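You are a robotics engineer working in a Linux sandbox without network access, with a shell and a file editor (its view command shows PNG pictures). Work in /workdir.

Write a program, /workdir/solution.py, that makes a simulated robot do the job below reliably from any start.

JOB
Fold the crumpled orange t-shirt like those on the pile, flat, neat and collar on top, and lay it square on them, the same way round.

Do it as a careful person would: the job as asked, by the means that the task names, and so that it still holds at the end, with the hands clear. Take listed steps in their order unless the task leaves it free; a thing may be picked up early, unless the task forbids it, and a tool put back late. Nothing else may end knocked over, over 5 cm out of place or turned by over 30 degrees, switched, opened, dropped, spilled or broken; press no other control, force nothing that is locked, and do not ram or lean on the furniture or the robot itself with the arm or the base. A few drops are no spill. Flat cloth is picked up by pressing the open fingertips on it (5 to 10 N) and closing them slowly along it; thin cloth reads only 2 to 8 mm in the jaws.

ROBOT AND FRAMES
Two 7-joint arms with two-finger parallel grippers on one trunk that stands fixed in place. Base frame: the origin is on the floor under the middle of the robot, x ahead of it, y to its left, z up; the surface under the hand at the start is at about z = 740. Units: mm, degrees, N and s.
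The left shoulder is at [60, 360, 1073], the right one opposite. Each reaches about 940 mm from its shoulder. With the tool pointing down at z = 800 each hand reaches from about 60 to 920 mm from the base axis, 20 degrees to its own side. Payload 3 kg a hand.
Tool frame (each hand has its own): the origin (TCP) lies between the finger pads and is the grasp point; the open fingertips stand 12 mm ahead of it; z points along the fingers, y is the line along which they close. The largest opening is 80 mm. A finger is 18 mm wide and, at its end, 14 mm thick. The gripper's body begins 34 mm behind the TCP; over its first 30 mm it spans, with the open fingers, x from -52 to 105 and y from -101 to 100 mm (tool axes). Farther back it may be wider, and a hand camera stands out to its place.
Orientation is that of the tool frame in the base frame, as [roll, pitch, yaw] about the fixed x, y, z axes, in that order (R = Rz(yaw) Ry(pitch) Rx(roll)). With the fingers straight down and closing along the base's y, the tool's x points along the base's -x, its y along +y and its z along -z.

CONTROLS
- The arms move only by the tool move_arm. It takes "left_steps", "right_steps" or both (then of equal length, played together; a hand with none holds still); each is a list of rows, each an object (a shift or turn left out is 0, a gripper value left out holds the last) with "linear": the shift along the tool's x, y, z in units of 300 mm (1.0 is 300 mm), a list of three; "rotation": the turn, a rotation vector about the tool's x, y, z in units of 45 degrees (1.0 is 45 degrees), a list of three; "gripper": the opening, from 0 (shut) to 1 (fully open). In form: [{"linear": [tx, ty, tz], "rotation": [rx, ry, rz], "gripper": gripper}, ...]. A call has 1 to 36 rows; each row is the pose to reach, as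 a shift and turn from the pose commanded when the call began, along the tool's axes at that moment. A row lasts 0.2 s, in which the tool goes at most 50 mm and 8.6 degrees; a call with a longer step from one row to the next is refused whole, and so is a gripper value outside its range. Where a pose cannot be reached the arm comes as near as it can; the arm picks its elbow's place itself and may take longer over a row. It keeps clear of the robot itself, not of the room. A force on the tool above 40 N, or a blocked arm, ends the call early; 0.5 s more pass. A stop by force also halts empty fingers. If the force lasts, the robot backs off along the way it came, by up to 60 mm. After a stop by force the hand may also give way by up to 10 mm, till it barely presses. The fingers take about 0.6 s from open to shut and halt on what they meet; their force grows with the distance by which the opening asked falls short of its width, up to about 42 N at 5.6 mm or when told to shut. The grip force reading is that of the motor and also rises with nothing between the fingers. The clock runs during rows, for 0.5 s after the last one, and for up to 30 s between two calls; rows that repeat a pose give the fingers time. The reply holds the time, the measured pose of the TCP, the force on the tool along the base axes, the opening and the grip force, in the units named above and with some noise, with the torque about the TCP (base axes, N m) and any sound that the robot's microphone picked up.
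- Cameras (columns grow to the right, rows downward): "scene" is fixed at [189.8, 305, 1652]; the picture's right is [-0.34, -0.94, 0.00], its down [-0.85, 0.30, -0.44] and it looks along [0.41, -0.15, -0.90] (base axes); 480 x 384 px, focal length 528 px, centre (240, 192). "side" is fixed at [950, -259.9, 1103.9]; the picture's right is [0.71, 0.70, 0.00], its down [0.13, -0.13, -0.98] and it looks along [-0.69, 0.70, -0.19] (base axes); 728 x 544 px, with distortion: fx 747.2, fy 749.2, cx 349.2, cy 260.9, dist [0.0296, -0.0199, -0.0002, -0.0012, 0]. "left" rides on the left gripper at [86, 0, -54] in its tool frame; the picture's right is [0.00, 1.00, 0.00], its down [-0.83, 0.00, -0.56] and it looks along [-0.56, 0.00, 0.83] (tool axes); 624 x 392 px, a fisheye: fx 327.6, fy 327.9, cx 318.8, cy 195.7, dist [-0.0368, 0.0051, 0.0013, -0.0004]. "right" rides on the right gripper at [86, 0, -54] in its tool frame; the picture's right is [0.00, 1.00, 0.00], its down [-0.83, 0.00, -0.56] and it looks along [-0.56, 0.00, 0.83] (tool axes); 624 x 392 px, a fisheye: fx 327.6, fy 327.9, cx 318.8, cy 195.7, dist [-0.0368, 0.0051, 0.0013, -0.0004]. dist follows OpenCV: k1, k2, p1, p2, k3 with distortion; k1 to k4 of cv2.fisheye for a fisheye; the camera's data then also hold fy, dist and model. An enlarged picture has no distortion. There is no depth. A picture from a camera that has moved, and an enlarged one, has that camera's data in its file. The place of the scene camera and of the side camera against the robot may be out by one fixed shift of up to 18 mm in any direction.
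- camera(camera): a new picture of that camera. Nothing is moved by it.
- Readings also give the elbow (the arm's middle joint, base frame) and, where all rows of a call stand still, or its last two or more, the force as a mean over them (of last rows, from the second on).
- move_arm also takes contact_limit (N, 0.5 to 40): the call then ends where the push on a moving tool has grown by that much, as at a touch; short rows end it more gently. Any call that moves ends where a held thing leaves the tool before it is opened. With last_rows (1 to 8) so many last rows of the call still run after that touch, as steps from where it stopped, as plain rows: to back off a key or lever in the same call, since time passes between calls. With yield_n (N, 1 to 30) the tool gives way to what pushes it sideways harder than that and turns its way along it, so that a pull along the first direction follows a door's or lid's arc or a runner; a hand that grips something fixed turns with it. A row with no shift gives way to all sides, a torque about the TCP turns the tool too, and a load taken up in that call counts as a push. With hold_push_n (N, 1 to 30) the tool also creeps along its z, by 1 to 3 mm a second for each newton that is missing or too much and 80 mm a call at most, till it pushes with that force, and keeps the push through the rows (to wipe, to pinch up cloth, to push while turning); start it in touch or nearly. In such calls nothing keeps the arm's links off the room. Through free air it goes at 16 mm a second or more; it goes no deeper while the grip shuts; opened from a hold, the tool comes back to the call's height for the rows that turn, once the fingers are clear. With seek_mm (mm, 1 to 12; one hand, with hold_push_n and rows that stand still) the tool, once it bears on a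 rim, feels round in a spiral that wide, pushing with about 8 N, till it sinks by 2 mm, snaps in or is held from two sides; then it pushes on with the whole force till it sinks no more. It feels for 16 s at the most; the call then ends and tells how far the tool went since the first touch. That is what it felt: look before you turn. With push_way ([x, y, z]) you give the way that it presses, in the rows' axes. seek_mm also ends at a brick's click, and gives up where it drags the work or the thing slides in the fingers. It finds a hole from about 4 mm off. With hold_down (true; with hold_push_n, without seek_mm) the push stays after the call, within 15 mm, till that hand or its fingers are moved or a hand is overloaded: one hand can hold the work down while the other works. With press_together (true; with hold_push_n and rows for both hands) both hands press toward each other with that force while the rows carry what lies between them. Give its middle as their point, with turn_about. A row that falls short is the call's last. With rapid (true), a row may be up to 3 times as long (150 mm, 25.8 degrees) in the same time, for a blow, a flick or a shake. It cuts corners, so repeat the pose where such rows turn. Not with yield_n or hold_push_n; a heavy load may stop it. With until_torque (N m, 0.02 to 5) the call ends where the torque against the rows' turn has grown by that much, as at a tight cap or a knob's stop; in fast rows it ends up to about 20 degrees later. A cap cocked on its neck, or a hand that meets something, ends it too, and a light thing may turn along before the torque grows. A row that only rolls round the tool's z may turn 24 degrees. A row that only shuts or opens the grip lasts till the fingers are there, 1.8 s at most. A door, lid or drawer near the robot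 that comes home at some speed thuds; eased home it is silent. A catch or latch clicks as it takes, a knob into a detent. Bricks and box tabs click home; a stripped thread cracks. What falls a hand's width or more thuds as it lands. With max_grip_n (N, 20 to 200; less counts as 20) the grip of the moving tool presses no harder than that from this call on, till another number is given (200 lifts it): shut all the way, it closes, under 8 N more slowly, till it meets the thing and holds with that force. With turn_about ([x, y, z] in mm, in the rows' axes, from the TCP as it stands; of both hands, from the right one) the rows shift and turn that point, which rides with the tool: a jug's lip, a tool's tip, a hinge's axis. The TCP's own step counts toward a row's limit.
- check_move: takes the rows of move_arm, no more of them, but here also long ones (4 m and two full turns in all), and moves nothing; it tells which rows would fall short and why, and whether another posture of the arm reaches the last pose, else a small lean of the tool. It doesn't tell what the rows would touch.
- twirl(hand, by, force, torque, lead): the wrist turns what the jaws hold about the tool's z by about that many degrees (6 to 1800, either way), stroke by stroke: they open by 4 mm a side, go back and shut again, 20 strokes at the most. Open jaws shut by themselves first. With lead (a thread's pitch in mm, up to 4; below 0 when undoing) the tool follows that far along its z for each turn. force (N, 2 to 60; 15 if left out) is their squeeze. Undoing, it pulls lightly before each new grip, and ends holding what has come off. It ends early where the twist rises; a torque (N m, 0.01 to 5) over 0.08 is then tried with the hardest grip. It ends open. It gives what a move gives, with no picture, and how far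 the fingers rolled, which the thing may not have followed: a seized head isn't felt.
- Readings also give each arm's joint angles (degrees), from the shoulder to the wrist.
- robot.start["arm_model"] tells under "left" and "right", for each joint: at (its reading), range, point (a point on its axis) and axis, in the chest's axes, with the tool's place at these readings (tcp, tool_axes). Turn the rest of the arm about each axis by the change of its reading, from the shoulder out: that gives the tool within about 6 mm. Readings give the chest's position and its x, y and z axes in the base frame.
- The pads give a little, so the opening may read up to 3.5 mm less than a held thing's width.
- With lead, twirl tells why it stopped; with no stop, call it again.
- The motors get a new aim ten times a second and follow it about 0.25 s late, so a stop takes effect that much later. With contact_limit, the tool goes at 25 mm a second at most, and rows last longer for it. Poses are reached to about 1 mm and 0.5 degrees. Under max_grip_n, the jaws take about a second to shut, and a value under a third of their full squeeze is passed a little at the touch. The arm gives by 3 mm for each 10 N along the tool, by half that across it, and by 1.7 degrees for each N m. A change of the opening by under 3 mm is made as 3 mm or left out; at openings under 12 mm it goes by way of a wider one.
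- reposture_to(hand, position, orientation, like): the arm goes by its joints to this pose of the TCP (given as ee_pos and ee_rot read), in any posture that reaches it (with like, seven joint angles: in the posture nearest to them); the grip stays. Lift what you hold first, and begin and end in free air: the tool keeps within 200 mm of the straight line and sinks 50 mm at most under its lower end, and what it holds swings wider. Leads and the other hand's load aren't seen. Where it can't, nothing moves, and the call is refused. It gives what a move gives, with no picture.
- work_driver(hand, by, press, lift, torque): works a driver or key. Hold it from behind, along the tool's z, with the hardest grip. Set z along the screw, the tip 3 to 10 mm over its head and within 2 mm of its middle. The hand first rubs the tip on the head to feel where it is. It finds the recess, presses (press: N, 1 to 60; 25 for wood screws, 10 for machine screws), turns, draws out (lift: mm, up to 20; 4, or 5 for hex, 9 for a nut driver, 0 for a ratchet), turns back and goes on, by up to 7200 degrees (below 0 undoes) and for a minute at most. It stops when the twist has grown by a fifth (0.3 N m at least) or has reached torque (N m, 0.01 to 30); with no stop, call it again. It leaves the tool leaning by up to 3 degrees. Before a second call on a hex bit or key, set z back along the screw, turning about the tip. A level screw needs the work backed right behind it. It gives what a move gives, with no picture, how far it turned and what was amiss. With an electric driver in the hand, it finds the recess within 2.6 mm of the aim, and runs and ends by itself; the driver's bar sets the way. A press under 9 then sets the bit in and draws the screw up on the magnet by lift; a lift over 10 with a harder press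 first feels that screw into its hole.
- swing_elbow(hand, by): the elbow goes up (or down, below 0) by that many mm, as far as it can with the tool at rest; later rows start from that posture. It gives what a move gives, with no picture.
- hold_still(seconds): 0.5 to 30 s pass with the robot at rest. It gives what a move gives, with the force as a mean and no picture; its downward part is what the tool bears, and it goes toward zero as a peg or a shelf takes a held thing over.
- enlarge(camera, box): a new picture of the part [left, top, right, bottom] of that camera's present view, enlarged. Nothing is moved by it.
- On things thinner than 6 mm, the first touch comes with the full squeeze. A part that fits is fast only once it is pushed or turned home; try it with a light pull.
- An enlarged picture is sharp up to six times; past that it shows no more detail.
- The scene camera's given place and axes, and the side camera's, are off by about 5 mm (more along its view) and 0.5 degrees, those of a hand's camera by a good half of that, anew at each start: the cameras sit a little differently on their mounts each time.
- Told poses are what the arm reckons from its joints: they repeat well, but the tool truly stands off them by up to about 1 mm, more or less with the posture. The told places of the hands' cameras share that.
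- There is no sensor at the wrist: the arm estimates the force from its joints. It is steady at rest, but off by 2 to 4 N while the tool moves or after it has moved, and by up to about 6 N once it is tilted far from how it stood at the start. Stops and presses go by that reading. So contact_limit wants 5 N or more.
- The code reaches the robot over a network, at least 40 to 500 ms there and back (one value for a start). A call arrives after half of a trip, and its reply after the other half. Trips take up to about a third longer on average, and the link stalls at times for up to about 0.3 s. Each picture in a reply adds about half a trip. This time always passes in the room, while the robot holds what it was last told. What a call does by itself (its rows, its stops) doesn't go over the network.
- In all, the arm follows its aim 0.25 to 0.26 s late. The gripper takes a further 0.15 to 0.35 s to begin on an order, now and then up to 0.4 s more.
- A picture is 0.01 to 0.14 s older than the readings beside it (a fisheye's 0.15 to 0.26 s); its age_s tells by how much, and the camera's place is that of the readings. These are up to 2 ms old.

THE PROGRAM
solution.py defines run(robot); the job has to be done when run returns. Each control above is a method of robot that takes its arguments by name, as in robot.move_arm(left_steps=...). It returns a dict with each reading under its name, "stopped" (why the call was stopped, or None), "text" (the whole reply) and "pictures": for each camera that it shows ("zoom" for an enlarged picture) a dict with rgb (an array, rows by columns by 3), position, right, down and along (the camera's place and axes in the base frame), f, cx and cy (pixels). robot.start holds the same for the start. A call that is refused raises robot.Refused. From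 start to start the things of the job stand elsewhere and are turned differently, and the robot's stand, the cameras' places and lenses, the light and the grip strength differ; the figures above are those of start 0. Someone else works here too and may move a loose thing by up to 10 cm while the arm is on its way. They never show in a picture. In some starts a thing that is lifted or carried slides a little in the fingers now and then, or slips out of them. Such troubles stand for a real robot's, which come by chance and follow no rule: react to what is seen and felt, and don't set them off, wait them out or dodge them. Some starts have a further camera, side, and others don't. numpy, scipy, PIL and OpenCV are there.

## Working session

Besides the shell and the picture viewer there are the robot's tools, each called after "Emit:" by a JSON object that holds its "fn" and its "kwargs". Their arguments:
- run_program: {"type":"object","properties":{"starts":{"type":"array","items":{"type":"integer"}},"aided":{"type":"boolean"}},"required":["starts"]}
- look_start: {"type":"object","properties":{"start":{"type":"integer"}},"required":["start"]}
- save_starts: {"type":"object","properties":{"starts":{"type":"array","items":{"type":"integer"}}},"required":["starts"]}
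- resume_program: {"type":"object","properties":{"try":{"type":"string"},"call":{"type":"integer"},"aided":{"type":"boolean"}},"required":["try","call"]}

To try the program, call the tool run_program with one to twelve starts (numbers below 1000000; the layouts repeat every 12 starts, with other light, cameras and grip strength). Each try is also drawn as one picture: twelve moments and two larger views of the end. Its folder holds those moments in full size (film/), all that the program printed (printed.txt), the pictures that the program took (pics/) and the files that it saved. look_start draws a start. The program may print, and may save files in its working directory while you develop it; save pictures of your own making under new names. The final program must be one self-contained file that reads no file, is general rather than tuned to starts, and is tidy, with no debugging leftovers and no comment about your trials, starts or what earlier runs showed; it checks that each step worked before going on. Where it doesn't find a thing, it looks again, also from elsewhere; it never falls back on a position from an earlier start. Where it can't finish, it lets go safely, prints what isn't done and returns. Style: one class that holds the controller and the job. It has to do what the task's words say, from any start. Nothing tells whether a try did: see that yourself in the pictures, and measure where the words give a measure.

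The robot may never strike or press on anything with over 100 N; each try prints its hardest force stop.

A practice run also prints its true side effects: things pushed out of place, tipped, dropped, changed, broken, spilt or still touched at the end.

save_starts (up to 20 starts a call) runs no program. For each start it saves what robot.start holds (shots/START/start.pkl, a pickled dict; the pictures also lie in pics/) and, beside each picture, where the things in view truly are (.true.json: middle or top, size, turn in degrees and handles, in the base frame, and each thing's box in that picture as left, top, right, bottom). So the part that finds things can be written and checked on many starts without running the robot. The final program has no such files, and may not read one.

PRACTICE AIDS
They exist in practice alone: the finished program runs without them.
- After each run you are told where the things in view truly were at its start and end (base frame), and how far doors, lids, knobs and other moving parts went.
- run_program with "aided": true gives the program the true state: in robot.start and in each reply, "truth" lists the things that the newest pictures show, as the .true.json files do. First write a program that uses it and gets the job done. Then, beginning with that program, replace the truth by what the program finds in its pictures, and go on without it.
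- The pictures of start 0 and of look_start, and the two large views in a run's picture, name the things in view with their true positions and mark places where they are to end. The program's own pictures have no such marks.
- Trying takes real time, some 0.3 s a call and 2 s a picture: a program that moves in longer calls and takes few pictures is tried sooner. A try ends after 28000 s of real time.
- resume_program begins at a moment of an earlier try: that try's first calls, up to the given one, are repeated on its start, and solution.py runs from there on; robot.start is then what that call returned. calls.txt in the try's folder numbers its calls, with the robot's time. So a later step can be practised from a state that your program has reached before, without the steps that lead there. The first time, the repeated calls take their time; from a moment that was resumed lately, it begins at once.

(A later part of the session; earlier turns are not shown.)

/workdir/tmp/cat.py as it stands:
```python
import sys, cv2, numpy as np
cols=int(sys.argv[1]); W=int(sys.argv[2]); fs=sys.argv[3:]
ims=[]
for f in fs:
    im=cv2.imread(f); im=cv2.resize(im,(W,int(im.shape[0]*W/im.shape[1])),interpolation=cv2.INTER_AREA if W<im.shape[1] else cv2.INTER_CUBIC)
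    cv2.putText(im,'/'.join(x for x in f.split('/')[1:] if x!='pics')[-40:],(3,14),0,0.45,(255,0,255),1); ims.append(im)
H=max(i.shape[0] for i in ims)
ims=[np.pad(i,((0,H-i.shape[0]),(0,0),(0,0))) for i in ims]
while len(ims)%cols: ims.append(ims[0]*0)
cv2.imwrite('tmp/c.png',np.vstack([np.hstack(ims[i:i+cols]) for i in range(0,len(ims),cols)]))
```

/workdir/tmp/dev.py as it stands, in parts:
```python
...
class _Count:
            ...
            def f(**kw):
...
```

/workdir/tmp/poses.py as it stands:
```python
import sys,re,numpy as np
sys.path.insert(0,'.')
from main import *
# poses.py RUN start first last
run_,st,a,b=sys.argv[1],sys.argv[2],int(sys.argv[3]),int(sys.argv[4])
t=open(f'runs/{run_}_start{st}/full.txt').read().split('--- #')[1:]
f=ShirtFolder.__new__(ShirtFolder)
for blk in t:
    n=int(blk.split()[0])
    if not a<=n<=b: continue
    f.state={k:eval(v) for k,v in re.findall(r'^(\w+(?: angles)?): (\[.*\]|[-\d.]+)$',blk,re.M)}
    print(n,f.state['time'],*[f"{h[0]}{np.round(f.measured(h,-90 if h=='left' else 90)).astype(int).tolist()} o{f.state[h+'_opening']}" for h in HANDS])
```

```bash
cd /workdir; sed -n 183,200p runs/042_start55/log.txt | cut -c1-420; echo; for s in 48 49 50 51 52 54 56 57 58 59; do echo "s$s"; grep -A2 -B1 "^recheck" runs/042_start$s/log.txt | grep "#" | sed 's/F\[[^]]*\]//g' | cut -c1-260; done; for s in 12 14 16 19 21; do echo "037 s$s"; grep -A2 -B1 "^recheck" runs/037_start$s/log.txt | grep "#" | sed 's/F\[[^]]*\]//g' | cut -c1-260; done
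```

```text
  #130 t=266.4 (3014) l[632,225,852] F[0,0,-3] o10.7 j[2,101,65,-168] r[412,220,854] F[0,0,0] o9.9 j[21,100,43,77]
share left 0.0 112
share right 0.0 115
swing
  #135 t=269.2 (3073) l[632,225,852] F[0,-1,-2] o10.7 j[2,101,65,-168] r[411,220,854] F[1,0,0] o9.9 j[8,100,40,70] !! ['right hand SHORT: row 1']
  #136 t=275.1 (3232) l[553,162,1080] F[1,-2,-1] o10.1 j[3,120,63,-64] r[567,-53,1082] F[-2,1,1] o9.6 j[-4,108,65,-62]
hanging {'left': 134.0, 'right': 134.0} {'left': 255.5, 'right': 255.5}
  #142 t=282.8 (3366) l[504,-252,1088] F[0,-1,-1] o10.1 j[12,46,89,-30] r[516,-467,1095] F[-2,0,1] o9.6 j[-28,131,64,-99]
  #143 t=285.3 (3416) l[504,-252,1088] F[-1,-1,-1] o10.1 j[12,46,89,-30] r[516,-466,1096] F[0,0,-1] o9.6 j[24,131,64,-112]
recheck [3.2 0. ] -3.4 282.0
  #147 t=290.2 (3526) l[214,-265,1092] F[1,-1,-1] o9.9 j[26,88,79,-18] r[227,-483,1093] F[0,0,-2] o9.6 j[12,157,95,-126]
  #148 t=291.7 (3560) l[215,-264,1073] F[0,-2,-2] o9.9 j[26,90,76,-18] r[229,-484,1056] F[0,1,1] o9.6 j[8,161,90,-121] !! ['left hand SHORT: row 2 (row 2: the arm would meet the other arm; short by 18.0 mm and 0.0 degrees)']
  #149 t=292.6 (3578) l[215,-264,1066] F[0,-2,-3] o9.9 j[26,91,75,-19] r[230,-484,1055] F[0,0,1] o9.6 j[8,162,89,-121] !! ['left hand SHORT: row 1 (row 1: the arm would meet the other arm; short by 11.0 mm and 0.0 degrees)']
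  #150 t=293.6 (3599) l[215,-264,1066] F[0,-2,-2] o9.9 j[26,91,76,-19] r[230,-483,1055] F[0,2,0] o9.6 j[8,161,89,-121] !! ['left hand SHORT: row 1 (row 1: the arm would meet the other arm; short by 11.0 mm and 1.0 degrees)']
SETBACK an arm could not follow its way
  #151 t=295.6 (3651) l[215,-264,1064] F[0,-1,0] o40.0 j[26,91,75,-19] r[230,-483,1054] F[0,2,-1] o9.6 j[8,161,89,-121]
  #152 t=297.4 (3673) l[215,-265,1128] F[1,-1,-2] o40.0 j[26,84,83,-16] r[230,-483,1054] F[0,2,0] o9.6 j[8,161,89,-121] !! ['left hand SHORT: row 5 (row 5: the arm would meet the other arm; short by 17.0 mm and 0.0 degrees)']
STEP open_out 1 True

s48
  #183 t=335.7 (4162) l[508,20,1079]  o9.8 j[27,114,64,-51] r[514,-210,1093]  o7.8 j[33,129,64,-80]
  #187 t=340.1 (4249) l[228,13,1075]  o9.6 j[29,138,82,-50] r[233,-214,1096]  o7.7 j[25,152,102,-82]
  #188 t=344.4 (4353) l[461,17,810]  o9.8 j[19,130,27,-22] r[489,-206,811]  o8.1 j[30,144,22,-53]
s49
  #213 t=416.7 (4658) l[511,-172,1092]  o9.7 j[22,77,76,-35] r[510,-402,1097]  o8.7 j[26,134,64,-103]
  #217 t=420.8 (4740) l[284,-173,1088]  o9.7 j[31,101,80,-31] r[282,-402,1094]  o8.5 j[19,152,97,-111]
  #218 t=424.9 (4822) l[530,-173,810]  o9.9 j[11,86,47,-22] r[533,-401,811]  o8.7 j[24,141,23,-80]
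s50
  #187 t=357.0 (4222) l[510,-178,1081]  o9.0 j[21,76,76,-33] r[511,-403,1089]  o7.9 j[27,134,63,-104]
  #191 t=360.4 (4300) l[287,-175,1084]  o9.0 j[31,101,79,-31] r[290,-406,1084]  o7.9 j[20,152,95,-111]
  #192 t=364.4 (4411) l[530,-174,811]  o9.0 j[12,86,47,-20] r[532,-403,810]  o7.9 j[24,141,23,-80]
s51
  #138 t=273.7 (3526) l[510,-55,1079]  o8.0 j[23,103,67,-43] r[510,-283,1085]  o10.0 j[25,134,62,-87]
  #142 t=276.9 (3612) l[384,-50,1080]  o8.0 j[26,109,83,-48] r[384,-282,1080]  o9.6 j[23,138,90,-88]
  #143 t=281.1 (3736) l[623,-50,811]  o8.2 j[10,90,45,-35] r[622,-282,810]  o10.0 j[19,122,31,-70]
s52
  #142 t=251.1 (3221) l[506,-69,1085]  o8.7 j[19,100,69,-40] r[514,-288,1097]  o8.7 j[28,132,64,-90]
  #146 t=254.0 (3301) l[373,-74,1081]  o8.7 j[23,106,84,-43] r[380,-292,1091]  o8.7 j[26,137,92,-92]
  #147 t=258.0 (3400) l[617,-63,807]  o9.1 j[9,88,46,-31] r[631,-284,811]  o9.1 j[22,120,32,-70]
s54
  #241 t=464.2 (5290) l[502,-67,1087]  o9.2 j[26,101,69,-38] r[518,-294,1092]  o7.0 j[30,132,64,-93]
  #245 t=467.2 (5331) l[367,-75,1082]  o9.2 j[30,108,82,-41] r[382,-304,1087]  o7.0 j[27,138,92,-95]
  #246 t=471.3 (5392) l[608,-61,813]  o9.6 j[13,91,45,-27] r[628,-290,810]  o7.4 j[23,121,32,-70]
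s56
  #262 t=522.0 (5681) l[509,-57,1077]  o8.8 j[24,103,67,-43] r[510,-276,1102]  o6.8 j[28,132,65,-87]
  #266 t=525.2 (5715) l[378,-52,1078]  o8.8 j[28,110,82,-47] r[378,-276,1097]  o6.8 j[26,136,93,-89]
  #267 t=529.5 (5760) l[615,-52,810]  o8.8 j[10,92,44,-34] r[635,-275,810]  o6.8 j[22,119,33,-67]
s57
  #156 t=296.7 (3885) l[510,-221,1084]  o9.2 j[24,64,81,-31] r[510,-457,1097]  o9.0 j[20,132,64,-107]
  #160 t=301.1 (3991) l[230,-221,1079]  o9.2 j[38,98,76,-23] r[231,-458,1092]  o9.0 j[11,157,97,-119]
  #161 t=305.2 (4088) l[470,-222,809]  o9.5 j[14,86,47,-13] r[482,-457,810]  o9.0 j[15,149,18,-94]
s58
  #140 t=285.4 (3786) l[509,21,1089]  o7.5 j[19,113,65,-52] r[511,-206,1101]  o7.8 j[30,129,65,-78]
  #144 t=290.7 (3891) l[222,19,1085]  o7.1 j[20,138,82,-48] r[223,-208,1098]  o7.5 j[23,153,102,-78]
  #145 t=295.1 (4006) l[462,19,811]  o7.1 j[12,131,26,-29] r[477,-204,810]  o7.8 j[30,146,21,-53]
s59
  #170 t=317.0 (3783) l[503,-181,1084]  o7.3 j[22,77,76,-30] r[516,-415,1092]  o7.8 j[26,133,63,-106]
  #174 t=321.0 (3878) l[269,-192,1078]  o7.3 j[33,100,78,-26] r[282,-426,1087]  o7.6 j[18,152,94,-115]
  #175 t=325.0 (3976) l[506,-181,809]  o7.6 j[11,88,46,-16] r[526,-414,810]  o7.8 j[21,142,22,-85]
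037 s12
  #132 t=242.6 (2203) l[510,19,1110]  o6.8 j[19,111,68,-53] r[510,-213,1102]  o8.0 j[33,129,65,-80]
  #136 t=247.2 (2270) l[229,19,1104]  o6.5 j[22,135,85,-49] r[229,-214,1097]  o7.9 j[25,153,103,-81]
  #137 t=251.7 (2350) l[492,19,811]  o6.5 j[13,126,28,-43] r[485,-213,810]  o8.2 j[32,145,21,-51]
037 s14
  #145 t=259.3 (2185) l[502,-187,1106]  o8.0 j[28,72,81,-28] r[517,-423,1107]  o7.1 j[27,131,66,-108]
  #149 t=263.0 (2234) l[258,-202,1101]  o8.0 j[40,97,80,-22] r[273,-440,1102]  o6.9 j[18,152,96,-119]
  #150 t=267.2 (2295) l[520,-187,811]  o8.2 j[19,84,49,-26] r[534,-423,811]  o7.2 j[24,140,23,-84]
037 s16
  #145 t=278.0 (2350) l[510,-59,1109]  o6.8 j[32,99,71,-43] r[510,-284,1094]  o7.2 j[26,133,64,-88]
  #149 t=281.4 (2396) l[384,-59,1104]  o6.8 j[35,105,86,-46] r[384,-285,1088]  o7.2 j[24,137,91,-89]
  #150 t=285.8 (2465) l[647,-60,811]  o7.2 j[18,82,50,-45] r[633,-284,810]  o7.6 j[20,120,32,-69]
037 s19
  #149 t=258.6 (2232) l[510,-228,1108]  o7.7 j[8,54,86,-35] r[511,-451,1096]  o9.0 j[26,132,64,-109]
  #153 t=262.9 (2296) l[228,-228,1110]  o7.5 j[20,93,81,-24] r[229,-454,1091]  o8.8 j[15,157,98,-122]
  #154 t=267.1 (2360) l[497,-224,812]  o7.7 j[5,80,49,-33] r[479,-450,810]  o9.2 j[21,150,18,-91]
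037 s21
  #150 t=286.9 (2272) l[509,-226,1108]  o6.8 j[11,58,84,-35] r[509,-458,1100]  o8.1 j[25,132,64,-109]
  #154 t=291.7 (2335) l[228,-225,1103]  o6.5 j[23,94,80,-25] r[229,-459,1096]  o8.1 j[14,156,98,-122]
  #155 t=296.1 (2406) l[492,-226,810]  o6.5 j[7,80,49,-33] r[482,-457,811]  o8.1 j[22,149,19,-90]
```

```bash
cd /workdir; awk '/STEP fold_in_half/{n++} n==1' runs/042_start59/log.txt | grep -E "#|SETB|draw" | head -18 | sed 's/F\[[^]]*\]//g' | cut -c1-330; echo; grep -l "other arm" runs/03[5-7]_start*/log.txt runs/042_start*/log.txt; for d in runs/042_start48 runs/042_start49 runs/042_start55 runs/037_start13 runs/035_start1; do echo $d; awk '/STEP fold_in_half/{n++} n==1' $d/log.txt | grep -E "#" | head -12 | sed 's/.* r\[/r[/; s/F\[[^]]*\]//g' | cut -c1-50 | tr '\n' ' ' ; echo; done
```

```text
  #70 t=149.1 (1843) l[621,-282,844]  o50.0 j[41,61,35,-133] r[419,-292,841]  o50.0 j[26,164,14,22] !! ['left hand SHORT: row 31 (row 31: the arm would meet the other arm; short by 7.0 mm and 2.0 degrees)']
  #72 t=150.7 (1845) l[621,-282,845]  o50.0 j[41,61,35,-133] r[419,-291,834]  o50.0 j[26,164,13,26]
  #75 t=153.3 (1851) l[617,-292,788]  o50.0 j[51,53,37,-136] r[420,-290,775]  o50.0 j[-13,152,-4,90] !! ['left hand SHORT: row 3 (row 3: the arm would meet the other arm; short by 13.0 mm and 1.0 degrees)']
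  #76 t=154.3 (1857) l[617,-293,778]  o50.0 j[50,51,36,-136] r[421,-290,773]  o50.0 j[-13,151,-3,90] !! ['left hand SHORT: row 1 (row 1: the arm would meet the other arm; short by 4.0 mm and 0.0 degrees)']
  #77 t=155.8 (1864) l[617,-294,778]  o50.0 j[50,51,36,-136] r[421,-290,774]  o50.0 j[-13,151,-3,92] !! ['left hand SHORT: row 1 (row 1: the arm would meet the other arm; short by 4.0 mm and 1.0 degrees)']
  #78 t=158.7 (1904) l[617,-293,760]  o50.0 j[49,48,35,-138] r[421,-290,758]  o50.0 j[14,146,6,118]
  #79 t=160.1 (1930) l[617,-294,760]  o50.0 j[49,48,35,-138] r[421,-290,758]  o50.0 j[14,146,6,118]
  #80 t=161.0 (1945) l[616,-294,758]  o50.0 j[48,48,36,-136] r[421,-290,756]  o50.0 j[21,146,6,118]
  #81 t=162.9 (1990) l[617,-292,758]  o35.9 j[47,48,36,-135] r[420,-287,757]  o36.3 j[26,147,9,114]
  #82 t=165.9 (2052) l[620,-289,758]  o21.6 j[47,48,37,-135] r[421,-284,757]  o22.3 j[33,148,11,110]
  #83 t=169.3 (2131) l[622,-286,759]  o5.0 j[46,48,38,-134] r[421,-280,758]  o7.8 j[59,152,35,89]
  #84 t=170.2 (2148) l[622,-286,759]  o5.0 j[46,48,38,-134] r[421,-280,758]  o7.8 j[59,152,35,89]
draw 15 50.0 0.0
  #85 t=171.0 (2166) l[622,-284,763]  o5.0 j[48,48,42,-138] r[420,-279,760]  o7.3 j[60,153,35,88] !! ['right hand SHORT: row 1 (row 1: the arm would meet the other arm; short by 3.0 mm and 1.0 degrees)']
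  #86 t=171.8 (2180) l[624,-284,765]  o5.0 j[48,47,42,-139] r[421,-279,761]  o7.3 j[60,153,35,88] !! ['right hand SHORT: row 1 (row 1: the arm would meet the other arm; short by 3.0 mm and 1.0 degrees)']
  #87 t=172.7 (2197) l[624,-284,765]  o5.0 j[48,47,42,-139] r[421,-279,761]  o7.3 j[60,153,35,87] !! ['stopped in row 2 (left hand): the arm was blocked (arm near the other arm); the commanded pose is now the measured one']
SETBACK an arm could not follow its way
  #88 t=178.3 (2257) l[624,-284,765]  o39.9 j[48,47,42,-139] r[421,-279,761]  o40.3 j[60,153,35,87]

runs/035_start0/log.txt
runs/035_start10/log.txt
runs/036_start10/log.txt
runs/036_start8/log.txt
runs/037_start11/log.txt
runs/037_start12/log.txt
runs/037_start13/log.txt
runs/042_start48/log.txt
runs/042_start53/log.txt
runs/042_start55/log.txt
runs/042_start58/log.txt
runs/042_start59/log.txt
runs/042_start48
r[358,126,834]  o50.1 j[-8,127,23,84] r[360,125,775]  o50.1 j[-10,125,17,87] r[360,126,758]  o50.1 j[-10,124,15,88] r[360,126,759]  o50.1 j[-10,124,15,88] r[359,126,757]  o49.9 j[-11,125,10,88] r[360,129,757]  o36.0 j[-10,124,12,88] r[360,133,757]  o22.4 j[-11,124,11,88] r[360,136,758]  o6.8 j[-11,124,8,89] r[360,136,758]  o6.8 j[-11,124,8,89] r[356,-157,981]  o4.0 j[-13,164,40,50] r[360,174,958]  o4.0 j[5,117,42,79] r[352,347,772]  o4.2 j[2,70,47,85] 
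runs/042_start49
r[418,-155,835]  o50.0 j[25,154,10,86] r[418,-155,835]  o50.0 j[25,154,10,85] r[420,-149,774]  o50.0 j[21,145,12,111] r[421,-149,759]  o50.0 j[21,143,13,116] r[420,-149,759]  o50.0 j[21,143,13,116] r[420,-148,757]  o50.2 j[33,143,16,117] r[420,-146,758]  o36.0 j[33,143,17,117] r[421,-142,757]  o22.3 j[34,142,16,118] r[421,-138,758]  o5.4 j[39,142,18,118] r[421,-138,758]  o5.4 j[39,142,18,118] r[421,-138,758]  o5.4 j[39,142,18,118] !! ['right  r[421,-172,796]  o5.3 j[40,148,14,115] 
runs/042_start55
r[429,-162,834]  o49.9 j[22,153,8,83] r[428,-163,834]  o49.9 j[22,153,8,83] r[429,-158,773]  o49.9 j[18,144,11,110] r[429,-158,758]  o49.9 j[18,142,12,114] r[429,-158,758]  o49.9 j[18,142,12,114] r[429,-158,756]  o49.9 j[21,141,11,119] r[428,-155,757]  o36.0 j[21,142,11,118] r[428,-152,757]  o21.5 j[23,141,11,118] r[428,-148,758]  o6.1 j[31,141,14,118] r[428,-148,758]  o6.1 j[31,141,14,118] r[428,-148,758]  o6.1 j[31,141,14,118] !! ['right  r[428,-152,812]  o4.9 j[32,147,10,112] 
runs/037_start13
r[426,-220,835]  o50.0 j[28,158,6,66] r[426,-221,835]  o50.0 j[28,158,6,66] r[427,-220,834]  o50.0 j[19,159,6,64] r[427,-218,774]  o50.0 j[10,146,5,115] r[426,-218,759]  o49.8 j[25,145,12,114] r[426,-218,759]  o49.8 j[25,146,12,114] r[426,-218,757]  o50.0 j[28,144,11,117] r[426,-214,757]  o36.3 j[31,145,12,114] r[426,-214,757]  o36.3 j[33,145,14,114] r[427,-211,757]  o23.0 j[36,145,15,112] r[427,-211,757]  o23.0 j[36,145,15,112] r[427,-208,758]  o3.8 j[36,145,15,112] 
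runs/035_start1
r[422,-218,833]  o50.0 j[29,158,7,70] r[423,-217,834]  o50.0 j[30,159,8,67] r[426,-217,774]  o50.0 j[20,147,9,114] r[425,-216,758]  o50.0 j[22,145,12,118] r[425,-216,758]  o50.0 j[22,145,12,118] r[426,-216,757]  o50.0 j[26,145,11,118] r[425,-207,758]  o4.9 j[31,145,14,116] r[425,-207,758]  o4.9 j[31,145,14,116] r[426,-264,801]  o3.1 j[28,155,9,78] r[426,-263,801]  o3.1 j[28,155,9,78] !! ['right ha r[425,-225,857]  o3.1 j[48,163,9,42] r[420,138,960]  o3.1 j[55,116,49,85] 
```

```bash
cd /workdir; python tmp/poses.py 042 59 68 125 | cut -c1-150; grep -E "^--- #|_elbow" runs/042_start59/full.txt | paste - - - | awk '{print $2, $(NF-7), $(NF-6), $(NF-5), $(NF-4),$(NF-3), $(NF-2), $(NF-1), $NF}' | sed -n '/#7[058] /p;/#8[135] /p;/#10[0-9] /p;/#11[0-5] /p'; awk '/STEP fold_in_half/{n++} n==2' runs/042_start59/log.txt | grep -E "#|SETB|draw|corn" | head -24 | sed 's/F\[[^]]*\]//g' | cut -c1-250; grep -E "^(table|work)" runs/042_start59/log.txt | head -2
```

```text
70 149.1 l[621, -282, 844, -215, 24, -21] o50.0 r[419, -292, 841, -1, 3, -2] o50.0
72 150.7 l[621, -282, 845, -215, 24, -21] o50.0 r[419, -291, 834, -1, 3, -2] o50.0
75 153.3 l[617, -292, 788, -219, 25, -21] o50.0 r[420, -290, 775, -1, 9, -1] o50.0
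76 154.3 l[617, -293, 778, -219, 25, -21] o50.0 r[421, -290, 773, -1, 9, -1] o50.0
77 155.8 l[617, -294, 778, -219, 25, -21] o50.0 r[421, -290, 774, -1, 10, -1] o50.0
78 158.7 l[617, -293, 760, -221, 25, -21] o50.0 r[421, -290, 758, -1, 13, 0] o50.0
79 160.1 l[617, -294, 760, -220, 25, -21] o50.0 r[421, -290, 758, -1, 13, 0] o50.0
80 161.0 l[616, -294, 758, -220, 27, -20] o50.0 r[421, -290, 756, -1, 13, 3] o50.0
81 162.9 l[617, -292, 758, -220, 28, -19] o35.9 r[420, -287, 757, -1, 13, 2] o36.3
82 165.9 l[620, -289, 758, -220, 28, -18] o21.6 r[421, -284, 757, -1, 14, 3] o22.3
83 169.3 l[622, -286, 759, -220, 29, -17] o5.0 r[421, -280, 758, -1, 14, 4] o7.8
84 170.2 l[622, -286, 759, -220, 29, -17] o5.0 r[421, -280, 758, -1, 14, 4] o7.8
85 171.0 l[622, -284, 763, -220, 26, -15] o5.0 r[420, -279, 760, -1, 13, 4] o7.3
86 171.8 l[624, -284, 765, -221, 26, -15] o5.0 r[421, -279, 761, -1, 13, 4] o7.3
87 172.7 l[624, -284, 765, -221, 26, -15] o5.0 r[421, -279, 761, -1, 13, 4] o7.3
88 178.3 l[624, -284, 765, -221, 26, -15] o39.9 r[421, -279, 761, -1, 12, 4] o40.3
89 179.4 l[624, -283, 784, -221, 26, -15] o39.9 r[421, -279, 766, -1, 11, 3] o40.3
90 180.2 l[624, -284, 796, -221, 26, -15] o39.9 r[421, -278, 772, -1, 10, 3] o40.3
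91 182.2 l[624, -283, 796, -221, 26, -15] o39.9 r[421, -279, 772, -1, 10, 3] o40.3
92 183.6 l[616, -242, 837, -203, 23, -14] o80.0 r[426, -279, 814, -1, 7, 3] o80.0
93 185.1 l[616, -243, 837, -203, 23, -14] o80.0 r[426, -278, 814, -1, 7, 3] o80.0
94 191.5 l[528, 227, 1293, 0, -15, 0] o80.0 r[488, -272, 1292, 0, -15, 0] o80.0
95 195.1 l[529, 227, 1292, 0, -15, 0] o80.0 r[488, -272, 1293, 0, -15, 0] o80.0
96 196.8 l[529, 227, 1292, 0, -15, 0] o80.0 r[488, -273, 1293, 0, -15, 0] o80.0
99 204.3 l[616, -275, 853, -212, 21, -18] o50.0 r[421, -286, 841, -2, 4, -3] o50.0
103 206.1 l[616, -282, 812, -217, 22, -19] o50.0 r[422, -284, 797, -1, 7, -2] o50.0
104 207.9 l[615, -284, 789, -219, 22, -19] o50.0 r[420, -282, 773, -1, 10, -1] o50.0
105 208.8 l[614, -284, 779, -220, 22, -19] o50.0 r[421, -283, 774, -1, 10, -2] o50.0
106 211.6 l[614, -286, 760, -221, 22, -18] o50.0 r[421, -282, 758, -2, 14, 0] o50.0
107 213.0 l[614, -286, 759, -221, 23, -19] o50.0 r[421, -282, 758, -2, 14, 0] o50.0
108 213.8 l[614, -286, 758, -221, 24, -17] o50.0 r[420, -282, 756, -2, 15, 3] o50.0
109 216.9 l[616, -283, 758, -220, 24, -17] o35.7 r[421, -279, 757, -2, 14, 2] o36.3
110 218.9 l[618, -281, 758, -220, 24, -17] o20.8 r[421, -275, 757, -2, 15, 3] o22.9
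111 221.2 l[620, -278, 758, -221, 26, -14] o6.3 r[421, -272, 757, -2, 15, 4] o8.4
112 222.1 l[620, -278, 758, -221, 26, -14] o6.3 r[421, -272, 757, -2, 15, 4] o8.4
113 223.4 l[621, -276, 764, -221, 23, -13] o6.1 r[422, -272, 761, -2, 14, 4] o5.5
114 224.9 l[621, -278, 802, -220, 13, -14] o6.1 r[421, -274, 802, -2, 8, -3] o5.5
116 229.5 l[630, 111, 957, -166, 0, 0] o5.5 r[431, 116, 956, -1, 15, 0] o5.5
119 233.3 l[628, 269, 773, -142, -2, 0] o5.5 r[423, 289, 771, -1, 15, -1] o5.7
121 235.5 l[630, 270, 772, -142, -2, 0] o40.5 r[423, 290, 771, -1, 15, 0] o39.5
122 237.4 l[630, 333, 852, -142, -2, 0] o40.5 r[425, 352, 851, -1, 15, 0] o39.7
123 242.7 l[550, 206, 1293, 0, -15, 0] o80.0 r[511, -294, 1292, 0, -15, 0] o79.6
124 245.5 l[550, 206, 1292, 0, -15, 0] o80.0 r[510, -294, 1292, 0, -15, 0] o79.6
#70 left_elbow: [328.0, 177.9, 1115.0] right_elbow: [140.0, -345.9, 1389.0]
#75 left_elbow: [325.9, 170.9, 1056.0] right_elbow: [241.0, -342.9, 1343.9]
#78 left_elbow: [317.1, 161.7, 1034.0] right_elbow: [259.1, -395.0, 1329.0]
#81 left_elbow: [314.0, 157.9, 1036.9] right_elbow: [258.0, -429.9, 1323.0]
#83 left_elbow: [313.8, 157.0, 1039.9] right_elbow: [212.1, -594.9, 1240.9]
#85 left_elbow: [313.2, 156.0, 1042.0] right_elbow: [213.0, -591.1, 1245.8]
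#103 left_elbow: [332.0, 178.9, 1083.9] right_elbow: [201.9, -334.1, 1366.0]
#104 left_elbow: [327.0, 171.0, 1067.0] right_elbow: [228.0, -285.9, 1343.1]
#105 left_elbow: [324.8, 169.0, 1059.9] right_elbow: [227.2, -290.1, 1344.9]
#106 left_elbow: [318.1, 162.1, 1044.1] right_elbow: [244.1, -233.9, 1311.9]
#107 left_elbow: [318.8, 163.0, 1045.1] right_elbow: [243.0, -231.1, 1311.0]
#108 left_elbow: [315.9, 159.1, 1044.9] right_elbow: [253.0, -239.0, 1307.0]
#109 left_elbow: [319.1, 163.2, 1041.9] right_elbow: [248.9, -237.0, 1309.0]
#110 left_elbow: [319.1, 163.9, 1042.8] right_elbow: [251.1, -238.1, 1308.1]
#111 left_elbow: [319.0, 162.8, 1041.9] right_elbow: [254.2, -241.1, 1306.9]
#112 left_elbow: [319.0, 162.8, 1041.9] right_elbow: [254.2, -241.1, 1306.9]
#113 left_elbow: [316.9, 160.9, 1042.9] right_elbow: [249.1, -248.1, 1315.0]
#114 left_elbow: [314.8, 156.9, 1050.9] right_elbow: [197.0, -341.0, 1369.1]
corners [  -5. -101.] [-2. 98.]
corners [ 643. -114.] [643. 118.]
  #99 t=204.3 (2332) l[616,-275,853]  o50.0 j[52,62,44,-133] r[421,-286,841]  o50.0 j[2,164,13,26] !! ['left hand SHORT: row 30 (row 30: the arm would meet the other arm; short by 15.0 mm and 5.0 degrees)']
  #103 t=206.1 (2340) l[616,-282,812]  o50.0 j[50,58,40,-136] r[422,-284,797]  o50.0 j[-12,161,0,47] !! ['left hand SHORT: row 2 (row 2: the arm would meet the other arm; short by 12.0 mm and 1.0 degrees)']
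  #104 t=207.9 (2348) l[615,-284,789]  o50.0 j[48,54,39,-139] r[420,-282,773]  o50.0 j[-32,160,-12,54] !! ['left hand SHORT: row 2 (row 2: the arm would meet the other arm; short by 14.0 mm and 1.0 degrees)']
  #105 t=208.8 (2351) l[614,-284,779]  o50.0 j[48,53,39,-140] r[421,-283,774]  o50.0 j[-32,160,-11,54] !! ['left hand SHORT: row 1 (row 1: the arm would meet the other arm; short by 5.0 mm and 1.0 degrees)']
  #106 t=211.6 (2383) l[614,-286,760]  o50.0 j[47,50,38,-141] r[421,-282,758]  o50.0 j[-42,160,-25,58]
  #107 t=213.0 (2399) l[614,-286,759]  o50.0 j[47,50,37,-141] r[421,-282,758]  o50.0 j[-42,160,-25,58]
  #108 t=213.8 (2409) l[614,-286,758]  o50.0 j[46,50,38,-139] r[420,-282,756]  o50.0 j[-40,160,-28,58]
  #109 t=216.9 (2450) l[616,-283,758]  o35.7 j[49,50,40,-139] r[421,-279,757]  o36.3 j[-40,160,-27,58]
  #110 t=218.9 (2475) l[618,-281,758]  o20.8 j[49,50,40,-139] r[421,-275,757]  o22.9 j[-40,160,-28,58]
  #111 t=221.2 (2514) l[620,-278,758]  o6.3 j[51,50,43,-137] r[421,-272,757]  o8.4 j[-39,159,-29,59]
  #112 t=222.1 (2527) l[620,-278,758]  o6.3 j[51,50,43,-137] r[421,-272,757]  o8.4 j[-39,159,-29,59]
draw 15 50.0 0.0
  #113 t=223.4 (2557) l[621,-276,764]  o6.1 j[53,48,47,-141] r[422,-272,761]  o5.5 j[-38,159,-26,59] !! ['right hand SHORT: row 1 (row 1: the arm would meet the other arm; short by 3.0 mm and 1.0 degrees)']
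  #114 t=224.9 (2590) l[621,-278,802]  o6.1 j[61,43,55,-153] r[421,-274,802]  o5.5 j[-6,160,4,58]
  #116 t=229.5 (2708) l[630,111,957]  o5.5 j[77,105,71,-109] r[431,116,956]  o5.5 j[25,120,41,76]
corners [ 625. -113.] [633. 126.]
  #119 t=233.3 (2794) l[628,269,773]  o5.5 j[59,113,54,-93] r[423,289,771]  o5.7 j[15,78,44,88]
  #121 t=235.5 (2836) l[630,270,772]  o40.5 j[59,113,54,-94] r[423,290,771]  o39.5 j[16,78,44,88]
  #122 t=237.4 (2866) l[630,333,852]  o40.5 j[68,117,59,-102] r[425,352,851]  o39.7 j[17,58,60,81]
  #123 t=242.7 (2875) l[550,206,1293]  o80.0 j[75,77,112,26] r[511,-294,1292]  o79.6 j[6,90,110,7]
  #124 t=245.5 (2878) l[550,206,1292]  o80.0 j[10,77,112,18] r[510,-294,1292]  o79.6 j[6,90,111,7]
  #127 t=248.6 (2884) l[481,380,1292]  o80.0 j[-4,97,110,-2] r[487,-641,1291]  o79.6 j[-14,80,110,-32]
table 318.0 370.0 -928.0
work [ 530.  -294.2]
```

```bash
cd /workdir; ls runs/042_start59/*.png | tr '\n' ' '; python tmp/tiles.py 4 1.2 042:59:4,5,6,8 >/dev/null; cp tmp/c.png tmp/c1.png; python tmp/cat.py 4 480 runs/042_start59/snap06_1.png runs/042_start59/snap06_2.png runs/042_start59/snap04_1.png runs/042_start59/snap01_1.png; python -c "
import cv2,numpy as np
a,b=cv2.imread('tmp/c1.png'),cv2.imread('tmp/c.png'); w=max(a.shape[1],b.shape[1]); f=lambda i:np.pad(i,((0,0),(0,w-i.shape[1]),(0,0))); cv2.imwrite('tmp/c.png',np.vstack([f(a),f(b)]))"
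```

```text
runs/042_start59/end_side.png runs/042_start59/film.png runs/042_start59/hands09_1.png runs/042_start59/hands09_2.png runs/042_start59/hands10_1.png runs/042_start59/map01.png runs/042_start59/map02.png runs/042_start59/map03.png runs/042_start59/map04.png runs/042_start59/map05.png runs/042_start59/map06.png runs/042_start59/map07.png runs/042_start59/map08.png runs/042_start59/map09.png runs/042_start59/map10.png runs/042_start59/map11.png runs/042_start59/map12.png runs/042_start59/snap01_1.png runs/042_start59/snap04_1.png runs/042_start59/snap06_1.png runs/042_start59/snap07_1.png runs/042_start59/snap08_1.png runs/042_start59/snap09_1.png runs/042_start59/snap09_2.png runs/042_start59/snap12_1.png runs/042_start59/snap12_2.png [ WARN:0@0.019] global loadsave.cpp:275 findDecoder imread_('runs/042_start59/snap06_2.png'): can't open/read file: check file path/integrity
Traceback (most recent call last):
  File "/workdir/tmp/cat.py", line 5, in <module>
    im=cv2.imread(f); im=cv2.resize(im,(W,int(im.shape[0]*W/im.shape[1])),interpolation=cv2.INTER_AREA if W<im.shape[1] else cv2.INTER_CUBIC)
                                              ^^^^^^^^
AttributeError: 'NoneType' object has no attribute 'shape'
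```

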